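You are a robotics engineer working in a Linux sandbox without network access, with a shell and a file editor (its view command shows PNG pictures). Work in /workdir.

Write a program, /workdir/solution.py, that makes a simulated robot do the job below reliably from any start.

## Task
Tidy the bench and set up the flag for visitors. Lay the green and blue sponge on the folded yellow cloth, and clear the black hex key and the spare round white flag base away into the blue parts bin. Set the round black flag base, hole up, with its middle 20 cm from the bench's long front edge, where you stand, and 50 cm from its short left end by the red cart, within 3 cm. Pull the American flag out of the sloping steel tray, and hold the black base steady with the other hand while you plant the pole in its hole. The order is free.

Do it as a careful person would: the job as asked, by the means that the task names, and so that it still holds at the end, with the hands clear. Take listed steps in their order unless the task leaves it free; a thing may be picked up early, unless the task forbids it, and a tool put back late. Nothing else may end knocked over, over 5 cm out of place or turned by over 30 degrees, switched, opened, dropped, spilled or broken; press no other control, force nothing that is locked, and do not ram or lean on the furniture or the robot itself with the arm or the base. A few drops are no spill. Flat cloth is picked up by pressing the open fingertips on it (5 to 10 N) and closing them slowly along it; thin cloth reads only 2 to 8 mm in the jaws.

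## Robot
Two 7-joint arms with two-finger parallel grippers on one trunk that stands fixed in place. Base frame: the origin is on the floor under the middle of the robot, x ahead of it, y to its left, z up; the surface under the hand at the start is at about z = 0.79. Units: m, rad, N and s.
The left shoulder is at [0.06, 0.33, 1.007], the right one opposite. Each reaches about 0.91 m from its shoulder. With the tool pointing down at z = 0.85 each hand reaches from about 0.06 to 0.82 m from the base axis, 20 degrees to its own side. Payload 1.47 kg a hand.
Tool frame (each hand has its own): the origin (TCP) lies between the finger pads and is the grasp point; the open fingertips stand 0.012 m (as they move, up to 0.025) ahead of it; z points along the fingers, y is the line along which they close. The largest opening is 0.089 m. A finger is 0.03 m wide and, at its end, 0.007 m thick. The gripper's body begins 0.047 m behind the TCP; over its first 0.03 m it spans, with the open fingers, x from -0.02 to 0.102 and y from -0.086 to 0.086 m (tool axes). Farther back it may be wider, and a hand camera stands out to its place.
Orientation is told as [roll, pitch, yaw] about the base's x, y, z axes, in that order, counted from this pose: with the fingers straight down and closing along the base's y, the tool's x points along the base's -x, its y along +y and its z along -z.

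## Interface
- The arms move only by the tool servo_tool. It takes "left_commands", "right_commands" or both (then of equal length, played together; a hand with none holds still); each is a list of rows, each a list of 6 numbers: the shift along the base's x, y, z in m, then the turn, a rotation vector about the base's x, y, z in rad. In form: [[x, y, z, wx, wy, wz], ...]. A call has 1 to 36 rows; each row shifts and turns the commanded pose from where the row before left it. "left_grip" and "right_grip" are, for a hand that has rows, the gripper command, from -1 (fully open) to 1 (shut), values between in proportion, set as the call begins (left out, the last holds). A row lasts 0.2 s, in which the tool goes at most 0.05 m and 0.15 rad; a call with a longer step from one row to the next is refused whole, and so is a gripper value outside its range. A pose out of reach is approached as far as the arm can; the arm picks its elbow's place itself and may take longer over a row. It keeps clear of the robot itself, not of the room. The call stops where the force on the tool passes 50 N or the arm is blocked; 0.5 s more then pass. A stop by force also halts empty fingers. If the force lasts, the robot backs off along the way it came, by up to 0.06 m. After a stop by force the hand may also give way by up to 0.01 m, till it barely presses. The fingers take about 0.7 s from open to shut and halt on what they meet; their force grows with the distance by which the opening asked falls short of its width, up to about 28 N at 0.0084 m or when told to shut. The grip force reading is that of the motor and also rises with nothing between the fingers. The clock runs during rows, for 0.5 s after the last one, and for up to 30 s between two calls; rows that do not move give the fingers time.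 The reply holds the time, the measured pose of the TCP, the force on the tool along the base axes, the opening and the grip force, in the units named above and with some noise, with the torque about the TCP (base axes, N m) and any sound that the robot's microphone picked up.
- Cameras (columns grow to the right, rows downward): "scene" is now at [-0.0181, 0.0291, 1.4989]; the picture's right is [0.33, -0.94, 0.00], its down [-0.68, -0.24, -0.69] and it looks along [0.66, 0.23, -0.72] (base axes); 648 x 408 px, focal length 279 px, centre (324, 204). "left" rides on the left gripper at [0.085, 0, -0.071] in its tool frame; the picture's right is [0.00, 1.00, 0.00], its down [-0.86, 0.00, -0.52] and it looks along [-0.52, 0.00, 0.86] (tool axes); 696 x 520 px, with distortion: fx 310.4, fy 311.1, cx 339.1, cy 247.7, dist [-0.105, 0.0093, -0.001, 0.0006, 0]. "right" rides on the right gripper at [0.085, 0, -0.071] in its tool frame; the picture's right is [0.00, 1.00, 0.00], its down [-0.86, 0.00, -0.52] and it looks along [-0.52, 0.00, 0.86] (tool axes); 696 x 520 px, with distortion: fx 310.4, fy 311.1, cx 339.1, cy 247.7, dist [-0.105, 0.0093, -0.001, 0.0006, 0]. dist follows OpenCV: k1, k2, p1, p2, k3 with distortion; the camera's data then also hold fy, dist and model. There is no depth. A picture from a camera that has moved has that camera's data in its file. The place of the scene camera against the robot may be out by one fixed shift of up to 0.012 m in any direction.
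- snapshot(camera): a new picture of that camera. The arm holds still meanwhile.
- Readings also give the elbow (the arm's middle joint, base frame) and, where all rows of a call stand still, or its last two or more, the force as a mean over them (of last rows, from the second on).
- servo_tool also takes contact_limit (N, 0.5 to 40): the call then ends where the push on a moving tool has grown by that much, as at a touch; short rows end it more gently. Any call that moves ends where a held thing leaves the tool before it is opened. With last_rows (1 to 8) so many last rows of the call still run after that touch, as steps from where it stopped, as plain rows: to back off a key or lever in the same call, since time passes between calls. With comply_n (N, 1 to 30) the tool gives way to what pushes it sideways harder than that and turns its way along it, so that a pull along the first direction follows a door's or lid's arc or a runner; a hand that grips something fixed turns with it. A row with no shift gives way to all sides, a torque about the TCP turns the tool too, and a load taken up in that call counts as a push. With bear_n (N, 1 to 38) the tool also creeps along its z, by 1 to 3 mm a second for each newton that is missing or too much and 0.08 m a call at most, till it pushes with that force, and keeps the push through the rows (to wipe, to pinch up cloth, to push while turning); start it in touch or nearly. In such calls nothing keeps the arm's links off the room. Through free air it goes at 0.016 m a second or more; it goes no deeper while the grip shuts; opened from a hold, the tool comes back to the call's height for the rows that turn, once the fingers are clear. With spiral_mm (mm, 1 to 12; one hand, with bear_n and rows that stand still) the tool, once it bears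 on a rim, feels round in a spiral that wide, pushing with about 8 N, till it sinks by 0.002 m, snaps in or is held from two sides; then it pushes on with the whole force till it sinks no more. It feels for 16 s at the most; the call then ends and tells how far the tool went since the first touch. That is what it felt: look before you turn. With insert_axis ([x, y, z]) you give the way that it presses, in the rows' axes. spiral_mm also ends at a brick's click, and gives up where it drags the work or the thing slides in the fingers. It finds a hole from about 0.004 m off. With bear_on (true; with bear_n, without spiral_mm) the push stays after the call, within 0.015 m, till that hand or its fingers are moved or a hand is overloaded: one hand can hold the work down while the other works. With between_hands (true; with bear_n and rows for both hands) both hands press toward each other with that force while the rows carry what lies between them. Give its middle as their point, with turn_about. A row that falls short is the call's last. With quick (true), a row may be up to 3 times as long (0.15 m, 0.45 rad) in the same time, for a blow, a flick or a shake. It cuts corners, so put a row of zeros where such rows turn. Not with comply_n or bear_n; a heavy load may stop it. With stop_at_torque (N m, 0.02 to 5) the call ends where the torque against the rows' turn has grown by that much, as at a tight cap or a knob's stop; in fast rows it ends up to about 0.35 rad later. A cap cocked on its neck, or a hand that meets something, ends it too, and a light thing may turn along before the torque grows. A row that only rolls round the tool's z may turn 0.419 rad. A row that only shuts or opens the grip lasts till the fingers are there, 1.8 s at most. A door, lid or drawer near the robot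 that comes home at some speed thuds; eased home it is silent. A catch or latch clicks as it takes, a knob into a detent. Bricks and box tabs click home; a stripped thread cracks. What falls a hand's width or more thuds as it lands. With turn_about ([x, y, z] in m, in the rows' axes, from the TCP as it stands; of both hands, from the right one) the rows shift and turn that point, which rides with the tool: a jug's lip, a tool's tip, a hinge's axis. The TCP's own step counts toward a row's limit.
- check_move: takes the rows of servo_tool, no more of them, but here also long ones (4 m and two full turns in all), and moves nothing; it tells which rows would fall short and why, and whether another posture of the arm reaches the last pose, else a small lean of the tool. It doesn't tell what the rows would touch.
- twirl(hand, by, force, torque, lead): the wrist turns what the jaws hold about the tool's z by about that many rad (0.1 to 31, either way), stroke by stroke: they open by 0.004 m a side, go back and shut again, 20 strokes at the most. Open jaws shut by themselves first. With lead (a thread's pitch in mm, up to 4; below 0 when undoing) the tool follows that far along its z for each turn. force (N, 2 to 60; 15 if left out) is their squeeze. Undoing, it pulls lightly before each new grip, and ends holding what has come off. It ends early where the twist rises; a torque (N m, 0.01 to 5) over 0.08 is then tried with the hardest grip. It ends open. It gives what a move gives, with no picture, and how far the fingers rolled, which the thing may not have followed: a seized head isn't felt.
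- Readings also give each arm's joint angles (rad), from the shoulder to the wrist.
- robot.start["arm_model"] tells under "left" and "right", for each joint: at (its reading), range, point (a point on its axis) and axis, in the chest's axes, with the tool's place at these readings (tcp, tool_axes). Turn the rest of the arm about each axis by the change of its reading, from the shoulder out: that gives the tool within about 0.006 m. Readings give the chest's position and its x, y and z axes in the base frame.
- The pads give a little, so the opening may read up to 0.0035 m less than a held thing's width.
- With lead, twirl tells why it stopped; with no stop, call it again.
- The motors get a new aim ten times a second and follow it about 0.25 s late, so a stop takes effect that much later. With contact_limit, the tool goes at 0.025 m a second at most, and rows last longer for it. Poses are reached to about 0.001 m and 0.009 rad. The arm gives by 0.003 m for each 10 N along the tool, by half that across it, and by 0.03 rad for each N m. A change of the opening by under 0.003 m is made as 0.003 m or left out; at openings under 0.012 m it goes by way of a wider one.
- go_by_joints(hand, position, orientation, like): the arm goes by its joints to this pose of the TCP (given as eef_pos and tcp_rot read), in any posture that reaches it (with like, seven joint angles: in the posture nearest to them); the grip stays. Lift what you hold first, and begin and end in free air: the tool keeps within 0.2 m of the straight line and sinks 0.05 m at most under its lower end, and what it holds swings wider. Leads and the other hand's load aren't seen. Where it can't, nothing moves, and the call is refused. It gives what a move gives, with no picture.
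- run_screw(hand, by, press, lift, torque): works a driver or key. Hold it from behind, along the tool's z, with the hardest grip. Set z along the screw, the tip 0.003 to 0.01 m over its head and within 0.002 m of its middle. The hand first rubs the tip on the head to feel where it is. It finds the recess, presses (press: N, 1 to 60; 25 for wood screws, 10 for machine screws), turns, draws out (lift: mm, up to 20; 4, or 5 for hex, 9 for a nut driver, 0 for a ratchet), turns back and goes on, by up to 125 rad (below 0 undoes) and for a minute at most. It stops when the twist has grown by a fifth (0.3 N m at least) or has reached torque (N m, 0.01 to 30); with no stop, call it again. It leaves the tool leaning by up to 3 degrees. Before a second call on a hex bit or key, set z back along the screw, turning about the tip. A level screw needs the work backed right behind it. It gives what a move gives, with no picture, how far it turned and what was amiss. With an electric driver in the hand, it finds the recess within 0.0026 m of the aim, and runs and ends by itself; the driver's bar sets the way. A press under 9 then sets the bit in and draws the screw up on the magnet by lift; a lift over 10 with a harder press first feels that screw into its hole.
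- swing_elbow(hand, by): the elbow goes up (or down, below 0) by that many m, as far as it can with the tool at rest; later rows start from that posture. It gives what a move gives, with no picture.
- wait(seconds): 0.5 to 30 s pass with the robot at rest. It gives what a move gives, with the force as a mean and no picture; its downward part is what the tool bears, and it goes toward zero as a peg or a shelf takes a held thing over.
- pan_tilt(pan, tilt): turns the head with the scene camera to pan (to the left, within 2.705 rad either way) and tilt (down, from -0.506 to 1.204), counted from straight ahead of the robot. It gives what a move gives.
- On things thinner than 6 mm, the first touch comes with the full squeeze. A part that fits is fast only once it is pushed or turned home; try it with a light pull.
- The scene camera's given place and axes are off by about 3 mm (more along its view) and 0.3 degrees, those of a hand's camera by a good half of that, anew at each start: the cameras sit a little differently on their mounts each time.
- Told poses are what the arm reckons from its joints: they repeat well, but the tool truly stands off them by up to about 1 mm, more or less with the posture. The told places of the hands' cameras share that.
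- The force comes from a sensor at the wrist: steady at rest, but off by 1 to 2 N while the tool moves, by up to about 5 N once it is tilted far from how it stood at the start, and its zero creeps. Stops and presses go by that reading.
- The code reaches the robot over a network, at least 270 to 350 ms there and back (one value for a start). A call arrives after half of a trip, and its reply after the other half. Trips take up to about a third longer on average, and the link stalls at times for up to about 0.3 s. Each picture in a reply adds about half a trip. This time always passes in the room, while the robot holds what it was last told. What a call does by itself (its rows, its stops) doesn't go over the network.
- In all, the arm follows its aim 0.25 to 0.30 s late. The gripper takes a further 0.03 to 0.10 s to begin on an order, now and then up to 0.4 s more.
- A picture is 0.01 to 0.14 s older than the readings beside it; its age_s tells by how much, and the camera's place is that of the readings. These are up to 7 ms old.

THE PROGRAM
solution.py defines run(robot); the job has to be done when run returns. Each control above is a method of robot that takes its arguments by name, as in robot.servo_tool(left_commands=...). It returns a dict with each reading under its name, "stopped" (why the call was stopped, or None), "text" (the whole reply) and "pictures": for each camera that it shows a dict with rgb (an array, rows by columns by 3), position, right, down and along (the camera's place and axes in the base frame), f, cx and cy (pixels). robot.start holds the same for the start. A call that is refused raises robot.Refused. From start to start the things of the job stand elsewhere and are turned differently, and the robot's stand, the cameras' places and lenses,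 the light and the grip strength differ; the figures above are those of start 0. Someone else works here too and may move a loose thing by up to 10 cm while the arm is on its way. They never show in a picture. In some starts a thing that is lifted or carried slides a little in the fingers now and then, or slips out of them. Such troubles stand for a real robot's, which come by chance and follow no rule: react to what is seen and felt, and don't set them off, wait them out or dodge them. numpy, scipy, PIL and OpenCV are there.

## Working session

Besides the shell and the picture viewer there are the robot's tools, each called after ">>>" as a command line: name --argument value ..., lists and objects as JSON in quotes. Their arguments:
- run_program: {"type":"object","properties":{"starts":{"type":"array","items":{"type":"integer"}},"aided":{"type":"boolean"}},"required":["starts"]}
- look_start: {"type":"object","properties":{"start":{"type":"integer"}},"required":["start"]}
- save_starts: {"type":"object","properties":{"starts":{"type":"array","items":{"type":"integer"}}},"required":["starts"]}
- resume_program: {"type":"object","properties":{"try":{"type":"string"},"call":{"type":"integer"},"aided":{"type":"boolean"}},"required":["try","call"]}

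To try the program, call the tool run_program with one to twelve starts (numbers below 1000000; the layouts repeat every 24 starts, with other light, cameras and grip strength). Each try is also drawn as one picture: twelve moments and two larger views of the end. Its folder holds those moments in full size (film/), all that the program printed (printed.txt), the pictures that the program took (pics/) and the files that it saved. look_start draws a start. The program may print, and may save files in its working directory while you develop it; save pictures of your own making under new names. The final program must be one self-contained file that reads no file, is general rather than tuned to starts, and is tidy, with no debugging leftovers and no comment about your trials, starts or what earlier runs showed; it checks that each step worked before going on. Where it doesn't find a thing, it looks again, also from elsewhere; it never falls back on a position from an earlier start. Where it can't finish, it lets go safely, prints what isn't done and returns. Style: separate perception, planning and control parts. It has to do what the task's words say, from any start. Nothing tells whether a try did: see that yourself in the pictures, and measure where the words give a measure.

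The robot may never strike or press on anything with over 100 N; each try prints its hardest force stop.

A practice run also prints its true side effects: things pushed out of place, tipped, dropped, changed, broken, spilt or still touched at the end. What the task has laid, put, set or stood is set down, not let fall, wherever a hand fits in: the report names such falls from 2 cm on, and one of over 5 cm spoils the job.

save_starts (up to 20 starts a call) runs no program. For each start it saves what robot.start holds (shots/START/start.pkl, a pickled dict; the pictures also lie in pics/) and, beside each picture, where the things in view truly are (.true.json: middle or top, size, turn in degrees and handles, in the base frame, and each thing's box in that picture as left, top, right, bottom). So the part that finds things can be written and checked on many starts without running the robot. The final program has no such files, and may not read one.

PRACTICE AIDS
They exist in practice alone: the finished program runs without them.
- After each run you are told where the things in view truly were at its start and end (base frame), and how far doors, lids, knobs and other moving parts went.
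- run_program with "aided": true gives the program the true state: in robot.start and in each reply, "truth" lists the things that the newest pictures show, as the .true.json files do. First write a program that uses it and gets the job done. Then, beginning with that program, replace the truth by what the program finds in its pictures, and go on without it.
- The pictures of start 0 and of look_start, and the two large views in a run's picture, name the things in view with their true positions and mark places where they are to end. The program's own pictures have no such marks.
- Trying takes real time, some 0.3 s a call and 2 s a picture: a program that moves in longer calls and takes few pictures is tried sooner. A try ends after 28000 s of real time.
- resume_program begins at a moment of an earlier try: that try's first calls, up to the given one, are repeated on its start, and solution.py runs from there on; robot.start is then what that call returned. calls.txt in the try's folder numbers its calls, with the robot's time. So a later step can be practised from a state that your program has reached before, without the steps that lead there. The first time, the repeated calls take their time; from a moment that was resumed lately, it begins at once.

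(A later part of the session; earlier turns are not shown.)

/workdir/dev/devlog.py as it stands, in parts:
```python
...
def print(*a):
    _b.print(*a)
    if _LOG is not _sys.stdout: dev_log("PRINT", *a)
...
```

View /tmp/m.png

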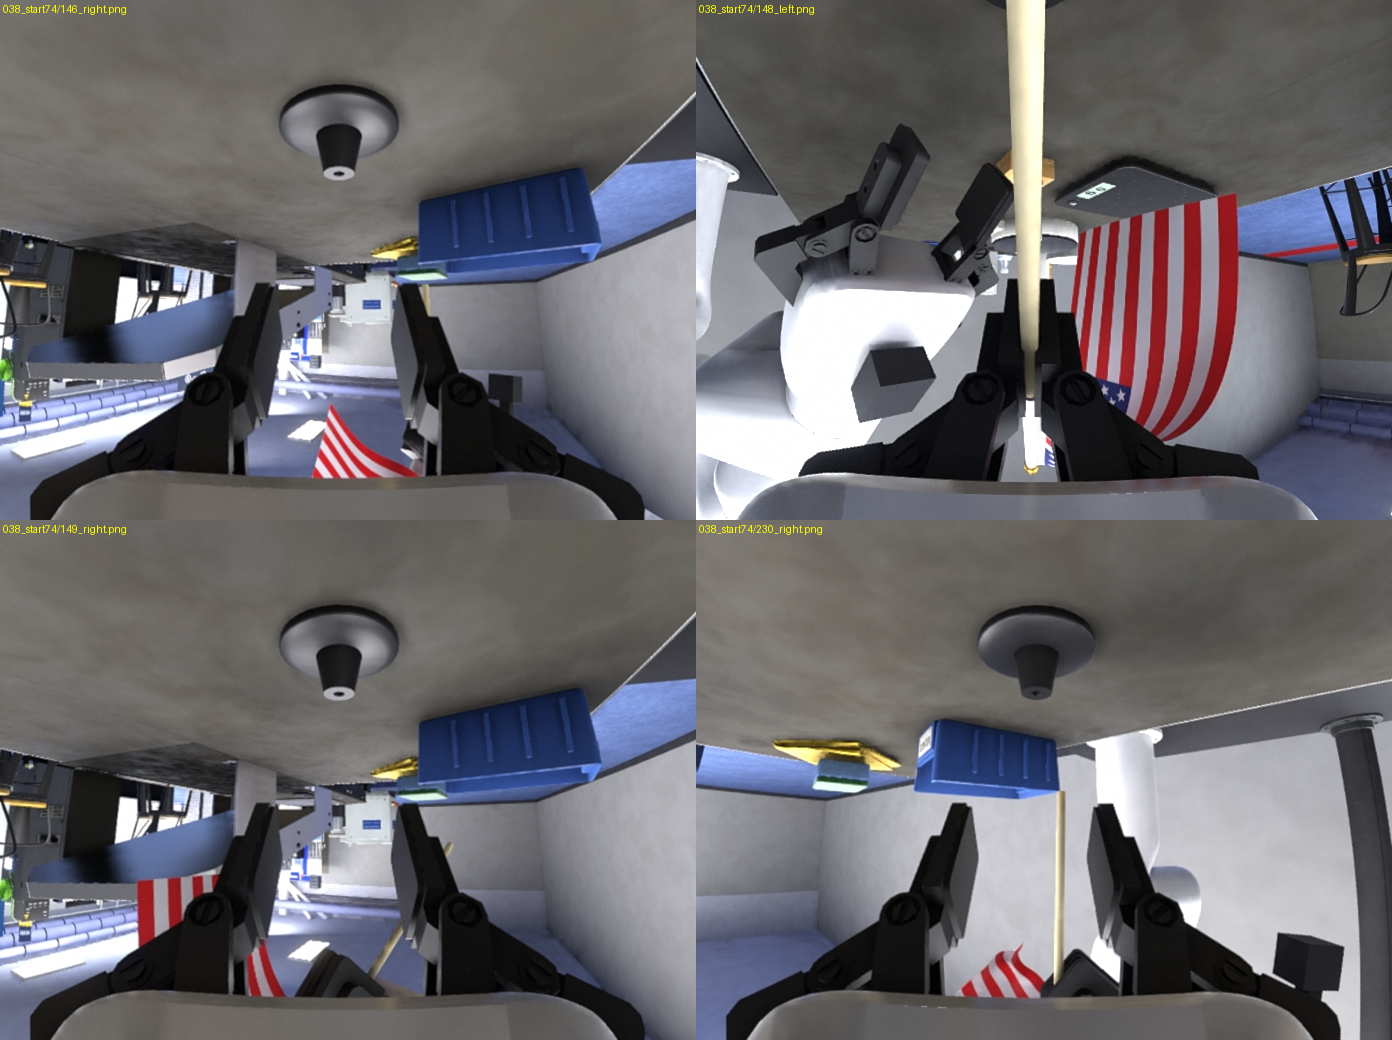

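```bash
cd /workdir; awk -F'[][]' '$2+0>=192 && $2+0<=320' runs/038_start74/log.txt | grep -vE "route|snap|stripes|fallen fit|go_by r|pole line|base line" | sed -E 's/ t [0-9.]+ cpu [0-9]+//; s/STOP stopped in (row [0-9]+).*changed by as much.*/TOUCH \1/; s/ x \[[^]]*\] back \[[^]]*\]//' | cut -c1-170 | head -150; echo; grep -hE "_grip': 1.0" runs/03[1-8]_*/log.txt | sed -E 's/.* w ([0-9.]+) gf ([0-9.]+).*/\1 \2/' | awk '$1>0.001 && $2<20'
```

```text
[192]    servo l  p [0.3926 0.2077 0.9918] w 0.0048 gf 3.6 F [-0.1  0.3 -0.3]  
[192] PRINT With the flag: the pole has shifted in the hand.
[192] PLAN steady right  cost 0.26 [0.4154 0.2306 0.837 ] z [-0.56  0.47 -0.68] q [0.3  0.94 0.66 1.13 0.31 1.31 1.36]
[192] PLAN plant left  cost 2.04 [0.3981 0.2188 0.904 ] z [ 0.49  0.58 -0.65] q [ 1.17 -0.31 -0.08  2.44 -0.8   1.48 -0.89]
[196]    go_by l  p [0.3433 0.1528 0.9891] w 0.0048 gf 4.1 F [ 0.   0.5 -0.6]  
[197]    servo r {'right_grip': -0.03} p [ 0.3301 -0.5692  1.1577] w 0.0455 gf 0.1 F [-0.1  0.   0.4]  
[201] seen black [0.4106 0.2326 0.79  ] yaw 0 q 0.62 None err [-0.4  1.6] tyaw -164.0 tilt 0
[202]    servo l  p [0.3979 0.2188 0.989 ] w 0.0048 gf 3.6 F [ 0.2  0.2 -0.5]  
[204] tip 0.76 -0.0005 00000000000000000000000000000000000038887777777777777777777777777777777777
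[204] pole held [0.4121 0.2322 0.8818] [-0.0004 -0.0005  1.    ] centre [0.412  0.2321 1.0208] truth ([0.41, 0.233, 1.017], 0) [0.411, 0.231, 0.797]
[205]    servo r {'contact_limit': 4} p [0.4151 0.2299 0.8373] w 0.0455 gf 0.0 F [2.  1.  0.2]  
[206]    servo r {'right_grip': 1.0} p [0.4161 0.2296 0.8383] w 0.0163 gf 25.7 F [3.  0.6 2.5]  
[208]    servo l  p [0.3522 0.1604 0.9893] w 0.0048 gf 2.9 F [ 0.2  0.  -0.6]  
[209] base in sight 0.7916666666666666
[209] seen black [0.4166 0.2281 0.79  ] yaw 0 q 0.96 None err [ 1.6 -0.9] tyaw -139.0 tilt 0
[210]    servo l  p [0.4028 0.2151 0.9887] w 0.0048 gf 3.9 F [ 0.1  0.4 -0.4]  
[211]    servo l {'contact_limit': 3} p [0.4027 0.2148 0.9411] w 0.0048 gf 3.3 F [ 0.2  0.4 -0.7]  
[213] pole held [0.4163 0.2282 0.8339] [ 0.0025 -0.0008  1.    ] centre [0.4167 0.2281 0.9729] truth ([0.414, 0.229, 0.969], 0) [0.414, 0.229, 0.798]
[214]    servo l  p [0.3995 0.2173 0.937 ] w 0.0048 gf 3.6 F [-0.1  0.1 -0.3]  
[215]    servo l {'contact_limit': 2} p [0.3996 0.2169 0.9334] w 0.0048 gf 3.3 F [ 0.   0.4 -0.2] TOUCH row 6
[215] tap [-2.7301  1.4691  4.1919]
[216]    servo l  p [0.3997 0.2168 0.9371] w 0.0048 gf 3.1 F [ 0.4  0.2 -0.7]  
[217]    servo l  p [0.4055 0.2124 0.9353] w 0.0048 gf 3.4 F [ 0.2  0.2 -0.4]  
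[218]    servo l {'contact_limit': 2} p [0.4055 0.2124 0.9327] w 0.0048 gf 3.8 F [-0.1  0.4 -0.5] TOUCH row 6
[218] tap [ 3.0571 -1.9603  3.609 ]
[219]    servo l  p [0.4058 0.2123 0.9363] w 0.0048 gf 3.0 F [ 0.   0.4 -0.6]  
[220]    servo l  p [0.4029 0.2154 0.9349] w 0.0048 gf 3.4 F [ 0.1  0.5 -0.6]  
[221]    servo l {'contact_limit': 2} p [0.4028 0.2147 0.9257] w 0.0048 gf 3.4 F [ 0.2  0.5 -0.5]  
[221] tap [-0.0873  0.0122 -3.4901]
[222]    servo l {'contact_limit': 5} p [0.4022 0.215  0.902 ] w 0.0048 gf 3.1 F [-0.1  0.3  1.8]  
[222] depth 0.030738984239800038 False
[223]    servo l  p [0.4024 0.2152 0.9873] w 0.0048 gf 3.4 F [ 0.   0.7 -0.6]  
[225]    servo l  p [0.352  0.1603 0.9889] w 0.0048 gf 2.8 F [ 0.   0.4 -0.5]  
[226] base in sight 0.7916666666666666
[226] seen black [0.4162 0.2284 0.79  ] yaw 0 q 0.96 None err [ 2.2 -0.6] tyaw -138.0 tilt 0
[227]    servo l  p [0.4024 0.2154 0.989 ] w 0.0048 gf 3.3 F [-0.1  0.  -0.5]  
[228]    servo l {'contact_limit': 3} p [0.4021 0.2152 0.9398] w 0.0048 gf 3.1 F [-0.1  0.  -0.2]  
[230] pole held [0.4166 0.2283 0.8326] [-0.0096 -0.007   0.9999] centre [0.4152 0.2273 0.9716] truth ([0.413, 0.229, 0.975], 0) [0.414, 0.229, 0.798]
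[231]    servo l  p [0.4004 0.2183 0.9378] w 0.0048 gf 3.3 F [ 0.2  0.3 -0.2]  
[232]    servo l {'contact_limit': 2} p [0.4001 0.2184 0.9262] w 0.0048 gf 3.1 F [ 0.1  0.2 -0.9] TOUCH row 14
[232] tap [-2.4513  3.0839 -3.1189]
[233]    servo l  p [0.4004 0.2185 0.9294] w 0.0048 gf 3.4 F [-0.1  0.2 -0.5]  
[234]    servo l  p [0.4053 0.2135 0.9293] w 0.0048 gf 3.2 F [ 0.   0.8 -0.6]  
[235]    servo l {'contact_limit': 2} p [0.4056 0.2135 0.9257] w 0.0048 gf 2.9 F [-0.1  0.5 -0.3] TOUCH row 6
[235] tap [ 3.0025 -2.7555 -3.7348]
[236]    servo l  p [0.4056 0.2135 0.9292] w 0.0048 gf 2.7 F [ 0.1  0.4 -0.7]  
[237]    servo l  p [0.4031 0.2156 0.928 ] w 0.0048 gf 3.5 F [ 0.2  0.4 -0.7]  
[238]    servo l {'contact_limit': 2} p [0.4031 0.2168 0.9196] w 0.0048 gf 3.0 F [ 0.1  0.3 -0.5]  
[238] tap [ 0.5542  0.5028 -9.8329]
[239]    servo l {'contact_limit': 5} p [0.4028 0.2155 0.8951] w 0.0048 gf 3.3 F [0.  0.4 2.5]  
[239] depth 0.03056197259174731 False
[240]    servo l  p [0.4023 0.2165 0.9872] w 0.0048 gf 3.1 F [-0.1  0.3 -0.6]  
[241]    servo l  p [0.4024 0.2166 0.989 ] w 0.0048 gf 2.9 F [ 0.   0.2 -0.5]  
[242]    servo r {'right_grip': -0.03} p [0.4154 0.2301 0.8384] w 0.0465 gf 0.0 F [ 2.1  0.7 -0.2]  
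[243]    servo r  p [0.4319 0.2156 0.8501] w 0.0465 gf 0.0 F [ 1.8  1.1 -0.1]  
[244]    servo r  p [0.4583 0.1948 0.9169] w 0.0465 gf 0.1 F [ 2.1  0.7 -0.4]  
[244] PRINT With the flag: the pole did not go into the hole.
[244] PLAN steady right  cost 0.25 [0.4136 0.2296 0.837 ] z [-0.13  0.72 -0.68] q [0.5  0.36 0.33 1.95 1.07 0.61 1.34]
[244] PLAN plant left  cost 2.48 [0.397  0.241  0.9044] z [ 0.71 -0.26 -0.66] q [-0.15 -0.97 -0.16  2.85 -2.54 -0.62 -1.02]
[248]    go_by l  p [0.4845 0.2267 1.0827] w 0.0048 gf 2.3 F [-0.1  0.9 -0.4]  
[248] REFUSED go_by_joints it found no way there; nothing moved
[249]    go_by l  p [0.423  0.2366 1.0601] w 0.0048 gf 3.1 F [-0.3  0.6 -0.6]  
[250]    go_by l  p [0.3167 0.2698 0.989 ] w 0.0048 gf 2.9 F [-0.1  0.1 -0.7]  
[251]    servo r {'right_grip': -0.03} p [ 0.3302 -0.5702  1.1573] w 0.0465 gf 0.0 F [ 0.1 -0.2  0.3]  
[255] seen black None
[255] rate black 0.5756475329399109
[256]    servo l  p [0.3972 0.2406 0.9896] w 0.0048 gf 3.0 F [-0.3  0.  -0.2]  
[258] tip 0.79 0.0125 00000000000000111110000011585457700000000000047777777777777777777778888888
[258] pole held [0.414  0.2331 0.895 ] [ 0.0077 -0.0018  1.    ] centre [0.415  0.2329 1.0339] truth ([0.414, 0.235, 1.031], 0) [0.414, 0.229, 0.797]
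[259]    servo r {'contact_limit': 4} p [0.4131 0.2304 0.8365] w 0.0465 gf 0.0 F [1.9 0.6 0.1]  
[260]    servo r {'right_grip': 1.0} p [0.4132 0.2305 0.8373] w 0.0152 gf 25.9 F [2.3 0.5 2. ]  
[262]    servo l  p [0.3245 0.2651 0.99  ] w 0.0048 gf 2.8 F [-0.4  0.3 -0.3]  
[263] base in sight 0.7916666666666666
[263] seen black [0.415  0.2237 0.79  ] yaw 0 q 0.96 None err [ 1.  -1.3] tyaw -161.0 tilt 0
[264]    servo l  p [0.3978 0.2313 0.9769] w 0.0048 gf 3.2 F [-0.2  0.2 -0.4]  
[265]    servo l {'contact_limit': 3} p [0.3976 0.2314 0.9271] w 0.0048 gf 3.4 F [-0.1  0.3 -0.7]  
[267] pole held [0.4148 0.2236 0.8326] [-0.0009  0.0012  1.    ] centre [0.4147 0.2238 0.9716] truth ([0.414, 0.225, 0.969], 0) [0.414, 0.225, 0.797]
[268]    servo l  p [0.3974 0.2349 0.9252] w 0.0048 gf 2.5 F [-0.2  0.5 -0.3]  
[269]    servo l {'contact_limit': 2} p [0.3972 0.2352 0.9188] w 0.0048 gf 3.1 F [-0.1 -0.1 -0.1] TOUCH row 9
[269] tap [-0.5917  3.7255  2.2792]
[270]    servo l  p [0.3973 0.2351 0.9221] w 0.0048 gf 3.2 F [ 0.   0.2 -0.6]  
[271]    servo l  p [0.3993 0.2277 0.9218] w 0.0048 gf 3.5 F [ 0.1  0.3 -0.7]  
[272]    servo l {'contact_limit': 2} p [0.3988 0.2272 0.9185] w 0.0048 gf 2.8 F [-0.3  0.  -0.3] TOUCH row 5
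[272] tap [ 1.0652 -3.3161  1.9156]
[273]    servo l  p [0.3991 0.2274 0.9216] w 0.0048 gf 3.4 F [-0.3  0.1  0. ]  
[274]    servo l  p [0.3973 0.2314 0.9214] w 0.0048 gf 3.3 F [-0.1  0.  -0.4]  
[275]    servo l {'contact_limit': 2} p [0.3976 0.2312 0.9128] w 0.0048 gf 3.3 F [-0.1  0.2 -0.1]  
[275] tap [-0.1644 -0.2033 -3.7216]
[276]    servo l {'contact_limit': 5} p [0.398  0.2315 0.8887] w 0.0048 gf 3.4 F [0.  0.5 2.9]  
[276] depth 0.029660970417434207 False
[277]    servo l  p [0.3972 0.2308 0.9876] w 0.0048 gf 2.9 F [-0.4  0.2 -0.5]  
[279]    servo l  p [0.324  0.2651 0.9894] w 0.0048 gf 2.9 F [-0.3 -0.1 -0.7]  
[280] base in sight 0.7916666666666666
[280] seen black [0.415  0.2236 0.79  ] yaw 0 q 0.96 None err [ 1.  -1.4] tyaw -161.0 tilt 0
[281]    servo l  p [0.3989 0.2316 0.9771] w 0.0048 gf 2.8 F [-0.6  0.3 -0.3]  
[282]    servo l {'contact_limit': 3} p [0.3971 0.2313 0.9273] w 0.0048 gf 3.8 F [-0.2  0.  -0.7]  
[284] pole held [0.4147 0.2238 0.8328] [-0.0013  0.001   1.    ] centre [0.4145 0.2239 0.9718] truth ([0.413, 0.226, 0.976], 0) [0.414, 0.225, 0.797]
[285]    servo l  p [0.3969 0.2348 0.9247] w 0.0048 gf 3.4 F [-0.2  0.4 -0.3]  
[286]    servo l {'contact_limit': 2} p [0.3972 0.2346 0.9126] w 0.0048 gf 3.2 F [-0.2  0.4  0.7] TOUCH row 14
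[286] tap [-0.1712  3.465  -3.9025]
[287]    servo l  p [0.3973 0.2348 0.9155] w 0.0048 gf 3.3 F [-0.1  0.3 -0.5]  
[288]    servo l  p [0.3978 0.2269 0.9155] w 0.0048 gf 3.3 F [-0.2  0.4 -0.2]  
[289]    servo l {'contact_limit': 2} p [0.3978 0.2273 0.9125] w 0.0048 gf 2.8 F [-0.4  0.4  0. ] TOUCH row 6
[289] tap [ 0.2137 -3.0432 -4.1018]
[290]    servo l  p [0.3979 0.2273 0.9158] w 0.0048 gf 3.7 F [-0.4  0.7 -0.8]  
[291]    servo l  p [0.397  0.2311 0.9152] w 0.0048 gf 3.3 F [-0.5  0.4  0.1]  
[292]    servo l {'contact_limit': 2} p [0.3972 0.2309 0.9056] w 0.0048 gf 2.6 F [-0.2  0.   0. ]  
[292] tap [ -0.3211  -0.3637 -10.9201]
[293]    servo l {'contact_limit': 5} p [0.3982 0.2317 0.888 ] w 0.0048 gf 3.0 F [0.3 0.6 0.1] TOUCH row 16
[293] depth 0.024324143188202307 True
[294]    servo l {'left_grip': 0.24} p [0.3972 0.2318 0.8883] w 0.0345 gf 0.0 F [0.8 2.  1.5]  
[295]    servo l  p [0.349  0.2488 0.917 ] w 0.034 gf 0.2 F [-0.1 -0.1 -0.3]  
[296]    servo l  p [0.3177 0.2705 0.9901] w 0.034 gf 0.0 F [-0.6  0.3 -0.3]  
[297]    servo r {'right_grip': -0.03} p [0.4129 0.2302 0.8376] w 0.0455 gf 0.0 F [1.9 0.5 0.2]  
[298]    servo r  p [0.4168 0.2084 0.8493] w 0.0455 gf 0.1 F [2.  0.6 0.1]  
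[299]    servo r  p [0.4235 0.1755 0.9166] w 0.0455 gf 0.1 F [ 1.7  0.5 -0.1]  
[303]    go_by l  p [0.3176 0.2701 1.1504] w 0.034 gf 0.1 F [-0.3  0.5 -0.6]  
[304]    go_by l  p [0.429  0.4531 1.2923] w 0.034 gf 0.0 F [-0.6  0.6 -0.2]  
[304] ASTRAY [-0.841 -0.848  0.056  2.36  -1.857 -0.449  1.426] [array([-0.197, -0.969, -0.143,  2.861, -2.492, -0.635, -1.075]), array([-0.3909, -0.8755,  0.0254,  2.333
[305]    go_by l  p [0.3719 0.5791 1.2279] w 0.034 gf 0.1 F [-0.1  0.5 -0.3]  
[306]    go_by l  p [0.3304 0.3311 1.0026] w 0.034 gf 0.1 F [-0.2  0.3 -0.4]  
[308]    go_by l  p [0.3301 0.5702 1.1566] w 0.034 gf 0.0 F [-0.3  0.2  0. ]  
[311] pole standing [0.4129 0.2242 0.7937] [0.0243 0.0331 0.9992] centre [0.4163 0.2288 0.9325] truth ([0.417, 0.23, 0.937], 3) [0.414, 0.225, 0.797]
[315]    go_by l  p [0.405  0.616  1.0765] w 0.034 gf 0.1 F [0.1 0.4 0.1]  
[316] rate sponge 0.9422756089422756
[317]    go_by l  p [0.324  0.4095 1.0821] w 0.034 gf 0.1 F [-0.2  0.2  0. ]  
[318] rate bin 0.9685826490539093
[318] rate white 0.7167614698410034
[319]    go_by l  p [0.3302 0.5705 1.1573] w 0.034 gf 0.0 F [ 0.   0.  -0.1]  
[319] PRINT The bench is tidy and the flag stands.

0.0063 19.0
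0.0185 19.2
0.0181 19.8
0.0048 18.2
0.0061 7.5
0.0048 2.8
```

```bash
cd /workdir; grep -E "_grip': 1.0" runs/03[1-8]_*/log.txt | grep -E "gf (7.5|2.8|18.2|19.0)" | cut -c1-150; grep -B3 -A6 "gf 7.5" runs/03[1-8]_*/log.txt | cut -c1-190 | head -20; sed -n 1,3p runs/038_start74/calls.txt; grep -nE "^ *(17[6-9]|18[0-2])\b" runs/038_start74/calls.txt | cut -c1-200; cat dev/devlog.py
```

```text
runs/031_start32/log.txt:[ 39]    servo l {'left_grip': 1.0} p [0.7025 0.1561 0.819 ] w 0.0063 gf 19.0 F [0.  0.5 1.7] t 106.3 cpu 10  
runs/031_start32/log.txt:[ 97]    servo l {'left_grip': 1.0} p [0.768  0.1721 1.054 ] w 0.0048 gf 18.2 F [-0.7  2.2 -0.2] t 264.3 cpu 23  
runs/032_start34/log.txt:[ 30]    servo l {'left_grip': 1.0} p [0.6236 0.0756 0.8185] w 0.0061 gf 7.5 F [-0.2  0.1  3. ] t 90.9 cpu 13  
runs/038_start74/log.txt:[180]    servo l {'left_grip': 1.0} p [0.3265 0.0295 0.8191] w 0.0048 gf 2.8 F [-0.3  0.7  2.9] t 470.2 cpu 85  
runs/032_start34/log.txt-[ 27] rate key 1.0
runs/032_start34/log.txt-[ 28]    servo l {'contact_limit': 3} p [0.6235 0.0753 0.8188] w 0.0256 gf 0.5 F [-0.1  0.1  1.1] t 83.3 cpu 13 STOP stopped in row 9 (left hand): the force on the t
runs/032_start34/log.txt-[ 29]    servo l  p [0.6236 0.0753 0.8188] w 0.026 gf 0.1 F [-0.3  0.3  2.4] t 84.4 cpu 13  
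runs/032_start34/log.txt:[ 30]    servo l {'left_grip': 1.0} p [0.6236 0.0756 0.8185] w 0.0061 gf 7.5 F [-0.2  0.1  3. ] t 90.9 cpu 13  
runs/032_start34/log.txt-[ 31]    servo l  p [0.6233 0.0759 0.8291] w 0.0061 gf 7.7 F [-0.1  0.1  0. ] t 92.6 cpu 13  
runs/032_start34/log.txt-[ 31] route [3 3 3 3 3 5 6 7 9 9 9 9]
runs/032_start34/log.txt-[ 31] route ends at [0.52 0.34 0.11 1.86 0.42 0.79 1.84]
runs/032_start34/log.txt-[ 31] PLAN key low left  cost 2.99 [ 0.5069 -0.0601  0.8355] z [-0.03 -0.38 -0.93] x [ 0.07  0.92 -0.38] back [0.   0.   0.12] q [0.04 0.34 0.65 1.81 0.16 0.86 2.04]
runs/032_start34/log.txt-[ 32]    servo l  p [ 0.5071 -0.0598  0.9089] w 0.0061 gf 7.7 F [0.  0.3 0.1] t 99.1 cpu 14  
runs/032_start34/log.txt-[ 32] arrived at [0.52 0.34 0.11 1.86 0.42 0.79 1.84]
1 11.4 s go_by_joints
2 14.0 s go_by_joints
3 16.5 s go_by_joints
176:176 454.1 s servo_tool
177:177 460.4 s servo_tool
178:178 462.7 s servo_tool
179:179 463.7 s servo_tool
180:180 470.2 s servo_tool
181:181 473.7 s servo_tool
182:182 477.2 s servo_tool
import time as _time, pickle as _pickle
np.set_printoptions(precision=4, suppress=True, linewidth=220)
DEV = {"n": 0, "truth": {}, "t0": _time.process_time(), "pics": 0, "bench_y": None}
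import builtins as _b, os as _os, sys as _sys
_LOG = _sys.stdout if _os.environ.get("DEVOUT") or _os.getcwd() == "/workdir" and __name__ == "solution" else open("log.txt", "w", buffering=1)
def dev_log(*a):
    _b.print(f"[{DEV['n']:3d}]", *a, file=_LOG)
def print(*a):
    _b.print(*a)
    if _LOG is not _sys.stdout: dev_log("PRINT", *a)
def dev_truth(reply):
    tr = reply.get("truth") if hasattr(reply, "get") else None
    if not tr: return
    things = tr["things"] if isinstance(tr, dict) and "things" in tr else tr
    if isinstance(things, dict): things = [t for v in things.values() for t in (v["things"] if isinstance(v, dict) else v)]
    for t in things:
        if not isinstance(t, dict): continue
        n = {'folded cleaning cloth': 'cloth', 'parts bin': 'bin', 'hex key': 'key', 'pin block': 'block', 'small american flag': 'flag', "black stand's hole": 'hole'}.get(t["name"], t["name"])
        if n == 'flag desk stand': DEV["truth"].setdefault('_stands', []).append(t); DEV["truth"]['_stands'] = DEV["truth"]['_stands'][-2:]
        DEV["truth"][n] = t
def dev_call(body, control, args, reply):
    DEV["n"] += 1
    dev_truth(reply)
    if control == "snapshot":
        cam = args["camera"]
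        _pickle.dump({"readings": {k: v for k, v in body.readings.items() if k not in ("pictures", "text")}, "truth": reply.get("truth"), "holds": {s: h and dict(h.__dict__, place=getattr(h, 'place', None) and h.place.__dict__) for s, h in body.holds.items()}}, open(f"state_{DEV['n']:03d}.pkl", "wb"))
        dev_log("   snap", cam); return
    side = args.get("hand") or ("left" if "left_commands" in args else "right")
    extra = {k: (round(v, 2) if isinstance(v, float) else v) for k, v in args.items() if k not in ("hand", "position", "orientation", "like", "left_commands", "right_commands")}
    sound = [l for l in reply["text"].split("\n") if "sound" in l.lower() or "heard" in l.lower() or "spiral" in l.lower() or "felt" in l.lower()]
    dev_log("  ", control[:5], side[0], extra or "", "p", body.reading(side, "eef_pos"), "w", body.width(side), "gf", body.reading(side, "grip_force"), "F", body.reading(side, "ft_force"), "t", reply["time"], "cpu", round(_time.process_time() - DEV["t0"]), ("STOP " + str(reply["stopped"])) if reply["stopped"] else "", sound or "")
def dev_seen(job, name, place):
    if not DEV["truth"]: dev_truth(job.start)
    if place is None: return dev_log("seen", name, None)
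    T = DEV["truth"]; t = T.get(name); e = ""
    if name in ("white", "black") and T.get('_stands'):
        t = min(T['_stands'], key=lambda t: np.linalg.norm(np.array(t["centre"][:2]) - place.point[:2]))
    if t and "centre" in t:
        c = np.array(t["centre"][:2])
        if name == "key" and "yaw" in t: c = c + .0155 * heading(np.radians(t['yaw'] - 90))[:2] - .001 * heading(np.radians(t['yaw']))[:2]
        e = f"err {np.round((place.point[:2] - c) * 1e3, 1)} tyaw {t.get('yaw')} tilt {t.get('tilt')}"
    dev_log("seen", name, place.point, f"yaw {np.degrees(place.yaw):.0f} q {place.quality:.2f}", place.form, e)
def dev_bench(job):
    dev_log("bench", job.scene.bench.point, round(np.degrees(job.scene.bench.yaw), 2), "goal", job.scene.goal())
def dev_plan(name, side, st, relay=False):
    z = st.axes[:, 2]
    dev_log("PLAN", name, side, "relay" if relay else "", "cost", round(float(st.cost), 2), st.point, "z", np.round(z, 2), "x", np.round(st.axes[:, 0], 2), "back", st.back, "q", np.round(st.joints, 2))
def dev_resume(robot, cls, start_no):
    """A job object for a resumed try: the arm model and the scene come from the saved start."""
    class Fake:
        Refused = robot.Refused
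        start = _pickle.load(open(f"/workdir/shots/{start_no}/start.pkl", "rb"))
    job = cls(Fake()); pictures = [Fake.start["pictures"][s] for s in SIDES]
    job.scene = Scene(job.bench_from(dict(zip(SIDES, pictures))))
    job.notice(FINDERS, [job.view(s, p) for s, p in zip(SIDES, pictures)])
    job.body.robot = robot; job.body.call("wait", seconds=0.5)
    return job
def dev_pole(what, pole):
    t = DEV["truth"].get("flag")
    dev_log("pole", what, pole.tip, pole.axis, "centre", pole.at(0.139), "truth", t and (t["centre"], t.get("tilt")), DEV["truth"].get("hole", {}).get("top"))
def dev_trace(trouble):
    import traceback
    if not isinstance(trouble, Mishap): print("CRASH", traceback.format_exc())
```

```bash
cd /workdir; cat > solution.py <<'EOF'
def run(robot):
    def show(r): print({k: r[k] for k in ("time", "left_width", "left_grip_force", "left_eef_pos", "left_ft_force", "stopped")}); print(r["text"][:600].replace("\n"," | "))
    z = [[0.0] * 6] * 4
    show(robot.start)
    show(robot.servo_tool(left_commands=z, left_grip=1.0))
    show(robot.servo_tool(left_commands=[[0,0,0.002,0,0,0]], left_grip=1.0))
    show(robot.servo_tool(left_commands=z, left_grip=0.97))
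    show(robot.servo_tool(left_commands=z, left_grip=1.0))
EOF
```

```text
(no output)
```

>>> resume_program --try "038_start74" --call 180 --aided true

```text
start 74: the program ran to its end; ended at 486 s after 4 calls; force stops 0; side effects: flag is still touched; flag cloth is still touched; picture: runs/039_start74/film.png
truly, at the start (base frame, m): sponge middle [0.746, 0.301, 0.806]; folded cleaning cloth middle [0.396, 0.611, 0.8], turned -44.0 degrees; flag desk stand middle [0.514, 0.139, 0.806], turned 178.0 degrees; demo bench top [0.59, 0.04, 0.79], turned -90.0 degrees; small american flag middle [0.678, 0.482, 1.081], turned 124.0 degrees; black stand's hole top [0.514, 0.139, 0.797], turned 178.0 degrees; flag desk stand middle [0.542, 0.59, 0.806], turned 16.0 degrees; parts bin middle [0.298, 0.402, 0.822], turned 107.0 degrees; hex key middle [0.539, 0.44, 0.792], turned 49.0 degrees; locating pin middle [0.548, 0.018, 0.845], turned -90.0 degrees; locating pin middle [0.548, 0.0, 0.845], turned -90.0 degrees; locating pin middle [0.548, -0.018, 0.845], turned -90.0 degrees; locating pin middle [0.548, -0.036, 0.845], turned -90.0 degrees; flag cloth middle [0.697, 0.541, 1.105], its own corners [[0.675, 0.489, 1.092], [0.707, 0.58, 1.024], [0.779, 0.546, 1.088], [0.676, 0.514, 1.189]], 35% lying open; bolt middle [0.302, 0.388, 0.803], turned -163.0 degrees; pin block middle [0.53, -0.009, 0.803], turned -90.0 degrees
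truly, at the end (base frame, m): sponge middle [0.396, 0.614, 0.826]; folded cleaning cloth middle [0.396, 0.611, 0.8], turned -44.0 degrees; flag desk stand middle [0.411, 0.231, 0.806], turned -164.0 degrees; demo bench top [0.59, 0.04, 0.79], turned -90.0 degrees; small american flag middle [0.351, 0.043, 0.801], turned 116.0 degrees; black stand's hole top [0.411, 0.231, 0.797], turned -164.0 degrees; flag desk stand middle [0.313, 0.405, 0.823], turned -11.0 degrees; parts bin middle [0.298, 0.402, 0.822], turned 107.0 degrees; hex key middle [0.297, 0.414, 0.796], turned 17.0 degrees; flag cloth middle [0.376, 0.056, 0.799], its own corners [[0.36, 0.051, 0.803], [0.306, 0.021, 0.8], [0.391, -0.023, 0.791], [0.449, 0.098, 0.8]], 72% lying open; pin block middle [0.53, -0.009, 0.803], turned -90.0 degrees; locating pin middle [0.548, 0.018, 0.845], turned -90.0 degrees; locating pin middle [0.548, 0.0, 0.845], turned -90.0 degrees; locating pin middle [0.548, -0.018, 0.845], turned -90.0 degrees; locating pin middle [0.548, -0.036, 0.845], turned -90.0 degrees; small checkered flag middle [0.534, -0.577, 0.937], turned 90.0 degrees
truly, parts that move: kitchen scale tare button slides from 0 (shut) to 2 (open) mm: -0 at the start, -0 to -0 on the way, -0 at the end
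12, 0.56] | right_wrist_torque: [0.0, -0.03, -0.02] | right_width: 0.0455 | right_grip_force: 0.0 | right_joint angles: [-0.696
{'time': 473.0, 'left_width': 0.0048, 'left_grip_force': 3.3, 'left_eef_pos': [0.326, 0.0293, 0.8202], 'left_ft_force': [-0.1, 0.5, -0.1], 'stopped': None}
time: 473.0 | left_eef_pos: [0.326, 0.0293, 0.8202] | left_tcp_rot: [-0.002, 0.736, 0.489] | left_ft_force: [-0.1, 0.5, -0.1] | left_wrist_torque: [-0.06, -0.01, 0.05] | left_width: 0.0048 | left_grip_force: 3.3 | left_joint angles: [0.543, 0.305, -0.012, 2.183, 0.67, 1.185, -2.552] | left_elbow: [0.1789, 0.2591, 1.2709] | right_eef_pos: [0.3304, -0.5694, 1.157] | right_tcp_rot: [0.002, 0.002, 2.442] | right_ft_force: [-0.2, -0.1, 0.6] | right_wrist_torque: [0.02, -0.03, -0.02] | right_width: 0.0455 | right_grip_force: 0.0 | right_joint angles: [-0.696, -0.349, -0.021, 1.843, -0.009, 1.646, -0.017] | right_elbow: [0.02, -0.2
{'time': 479.5, 'left_width': 0.0048, 'left_grip_force': 3.2, 'left_eef_pos': [0.3261, 0.0292, 0.8203], 'left_ft_force': [-0.1, 0.6, -0.1], 'stopped': None}
time: 479.5 | left_eef_pos: [0.3261, 0.0292, 0.8203] | left_tcp_rot: [-0.002, 0.736, 0.489] | left_ft_force: [-0.1, 0.6, -0.1] | left_mean force: [-0.15, 0.56, -0.09] | left_wrist_torque: [-0.06, -0.01, 0.06] | left_width: 0.0048 | left_grip_force: 3.2 | left_joint angles: [0.543, 0.305, -0.012, 2.183, 0.67, 1.187, -2.552] | left_elbow: [0.1789, 0.2591, 1.2709] | right_eef_pos: [0.3304, -0.5694, 1.157] | right_tcp_rot: [0.002, 0.002, 2.442] | right_ft_force: [0.0, -0.2, 0.5] | right_mean force: [-0.1, -0.12, 0.53] | right_wrist_torque: [0.03, -0.01, -0.02] | right_width: 0.0455 | right_grip_force: 0.1 | right_joint angles: [-0
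{'time': 485.9, 'left_width': 0.0048, 'left_grip_force': 3.2, 'left_eef_pos': [0.3261, 0.0292, 0.8203], 'left_ft_force': [-0.2, 0.5, 0.0], 'stopped': None}
time: 485.9 | left_eef_pos: [0.3261, 0.0292, 0.8203] | left_tcp_rot: [-0.002, 0.736, 0.489] | left_ft_force: [-0.2, 0.5, 0.0] | left_mean force: [-0.15, 0.56, -0.07] | left_wrist_torque: [-0.04, -0.03, 0.05] | left_width: 0.0048 | left_grip_force: 3.2 | left_joint angles: [0.543, 0.305, -0.012, 2.183, 0.67, 1.187, -2.552] | left_elbow: [0.1789, 0.2591, 1.2709] | right_eef_pos: [0.3304, -0.5694, 1.157] | right_tcp_rot: [0.002, 0.002, 2.442] | right_ft_force: [-0.2, -0.2, 0.5] | right_mean force: [-0.1, -0.16, 0.54] | right_wrist_torque: [0.04, -0.04, -0.03] | right_width: 0.0455 | right_grip_force: 0.0 | right_joint angles: [-0
```

```bash
cd /workdir; cat > solution.py <<'EOF'
def run(robot):
    def show(r): print({k[5:]: r[k] for k in ("left_width", "left_grip_force", "left_eef_pos", "left_ft_force")}, r["time"])
    z = [[0.0] * 6] * 4
    show(robot.start)
    robot.snapshot(camera="left")
    show(robot.servo_tool(left_commands=z, left_grip=0.7))
    show(robot.servo_tool(left_commands=z, left_grip=1.0))
    robot.snapshot(camera="left")
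    show(robot.servo_tool(left_commands=z, left_grip=0.7))
    show(robot.servo_tool(left_commands=[[0,0,0.001,0,0,0]]))
    show(robot.servo_tool(left_commands=z, left_grip=1.0))
    robot.snapshot(camera="left")
EOF
```

```text
(no output)
```

>>> resume_program --try "038_start74" --call 180 --aided true

```text
start 74: the program ran to its end; ended at 485 s after 8 calls; force stops 0; side effects: flag is still touched; flag cloth is still touched; picture: runs/040_start74/film.png
truly, at the start (base frame, m): sponge middle [0.746, 0.301, 0.806]; folded cleaning cloth middle [0.396, 0.611, 0.8], turned -44.0 degrees; flag desk stand middle [0.514, 0.139, 0.806], turned 178.0 degrees; demo bench top [0.59, 0.04, 0.79], turned -90.0 degrees; small american flag middle [0.678, 0.482, 1.081], turned 124.0 degrees; black stand's hole top [0.514, 0.139, 0.797], turned 178.0 degrees; flag desk stand middle [0.542, 0.59, 0.806], turned 16.0 degrees; parts bin middle [0.298, 0.402, 0.822], turned 107.0 degrees; hex key middle [0.539, 0.44, 0.792], turned 49.0 degrees; locating pin middle [0.548, 0.018, 0.845], turned -90.0 degrees; locating pin middle [0.548, 0.0, 0.845], turned -90.0 degrees; locating pin middle [0.548, -0.018, 0.845], turned -90.0 degrees; locating pin middle [0.548, -0.036, 0.845], turned -90.0 degrees; flag cloth middle [0.697, 0.541, 1.105], its own corners [[0.675, 0.489, 1.092], [0.707, 0.58, 1.024], [0.779, 0.546, 1.088], [0.676, 0.514, 1.189]], 35% lying open; bolt middle [0.302, 0.388, 0.803], turned -163.0 degrees; pin block middle [0.53, -0.009, 0.803], turned -90.0 degrees
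truly, at the end (base frame, m): sponge middle [0.396, 0.614, 0.826]; folded cleaning cloth middle [0.396, 0.611, 0.8], turned -44.0 degrees; flag desk stand middle [0.411, 0.231, 0.806], turned -164.0 degrees; demo bench top [0.59, 0.04, 0.79], turned -90.0 degrees; small american flag middle [0.354, 0.044, 0.796], turned 118.0 degrees; black stand's hole top [0.411, 0.231, 0.797], turned -164.0 degrees; flag desk stand middle [0.313, 0.405, 0.823], turned -11.0 degrees; parts bin middle [0.298, 0.402, 0.822], turned 107.0 degrees; flag cloth middle [0.378, 0.056, 0.797], its own corners [[0.363, 0.053, 0.799], [0.304, 0.02, 0.79], [0.395, -0.022, 0.79], [0.451, 0.101, 0.798]], 74% lying open; pin block middle [0.53, -0.009, 0.803], turned -90.0 degrees; locating pin middle [0.548, 0.018, 0.845], turned -90.0 degrees; locating pin middle [0.548, 0.0, 0.845], turned -90.0 degrees; locating pin middle [0.548, -0.018, 0.845], turned -90.0 degrees; locating pin middle [0.548, -0.036, 0.845], turned -90.0 degrees; small checkered flag middle [0.534, -0.577, 0.937], turned 90.0 degrees; flag cloth middle [0.576, -0.558, 0.968], its own corners [[0.535, -0.573, 0.949], [0.61, -0.535, 0.889], [0.617, -0.623, 0.94], [0.538, -0.57, 1.05]], 37% lying open
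{'width': 0.0048, 'grip_force': 3.8, 'eef_pos': [0.3262, 0.0292, 0.8193], 'ft_force': [-0.3, 0.7, 2.9]} 470.2
{'width': 0.0129, 'grip_force': 0.0, 'eef_pos': [0.3266, 0.0288, 0.8195], 'ft_force': [0.1, -0.1, 3.1]} 472.6
{'width': 0.0048, 'grip_force': 8.1, 'eef_pos': [0.3267, 0.0295, 0.8193], 'ft_force': [0.0, 0.0, 2.8]} 479.0
{'width': 0.0129, 'grip_force': 0.0, 'eef_pos': [0.3264, 0.0291, 0.8195], 'ft_force': [0.7, -0.2, 3.0]} 481.4
{'width': 0.0129, 'grip_force': 0.4, 'eef_pos': [0.3264, 0.0291, 0.8197], 'ft_force': [0.3, 0.1, 0.7]} 482.5
{'width': 0.0048, 'grip_force': 24.4, 'eef_pos': [0.3263, 0.0294, 0.8196], 'ft_force': [-0.2, 0.3, 1.9]} 484.6
```

```bash
cd /workdir; cat dev/replay.py; ls dev; grep -n "rate bin" runs/038_start72/log.txt
```

```text
# rebuilds the views of a run from its pictures and states
import sys,pickle,glob,json,time,re
sys.path.insert(0,'/workdir'); sys.path.insert(0,'/workdir/dev'); import solution as S; from solution import *
from cam import loadd
from fake import job_for,R
def snaps(run):
    states=sorted(glob.glob(f'{run}/state_*.pkl')); pics=[p for p in sorted(glob.glob(f'{run}/pics/*.png')) if not p.split('/')[-1].startswith('000')]
    pics=pics[len(pics)-len(states):]
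    return [(int(re.findall(r'(\d+)\.pkl',s)[0]),s,p) for s,p in zip(states,pics)]
def view_of(j,s,p):
    st=pickle.load(open(s,'rb')); j.body.readings=st['readings']; dev_truth(st)
    cam=p.split('_')[-1][:-4]; return j.view(cam,loadd(p)),cam,st
if __name__=='__main__':
    run=sys.argv[1]; j=job_for(int(run.rstrip('/').split('start')[-1])%24); names=sys.argv[2].split(','); sel=set(map(int,sys.argv[3:]))
    for n,s,p in snaps(run):
        if sel and n not in sel: continue
        v,cam,st=view_of(j,s,p); S.DEV['n']=n
        for name in names:
            k=j.scene.places.get(name); t=time.time()
            f=FINDERS[name].find(j.scene.masked(name,v),j.scene.bench,around(k.point,.17) if k else work_area(j.scene.bench),BENCH_Z); dev_seen(j,name,f)
            if k: j.scene.is_gone(name,v)
base.py
build.py
cam.py
devlog.py
ed.py
exp1.py
exp10.py
exp11.py
exp12.py
exp2.py
exp3.py
exp4.py
exp5.py
exp6.py
exp7.py
exp8.py
exp9.py
exp_args.json
fake.py
fallen.py
kin.py
lg.sh
mont.py
overlay.py
reg.py
reg2.py
reg2all.sh
regall.sh
replay.py
show.py
sum.py
t_base.py
t_base2.py
t_fallen.py
t_flag.py
t_gap.py
t_near.py
t_near2.py
t_plant.py
t_pole.py
t_survey.py
test_plan.py
test_start.py
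62:[ 34] rate bin 0.8573527251358896
71:[ 41] rate bin 0.8667374568622246
116:[ 68] rate bin 0.8727418707346447
125:[ 75] rate bin 0.8859585567309085
208:[128] rate bin 0.9196541163754278
212:[130] rate bin 0.9481273078951996
```

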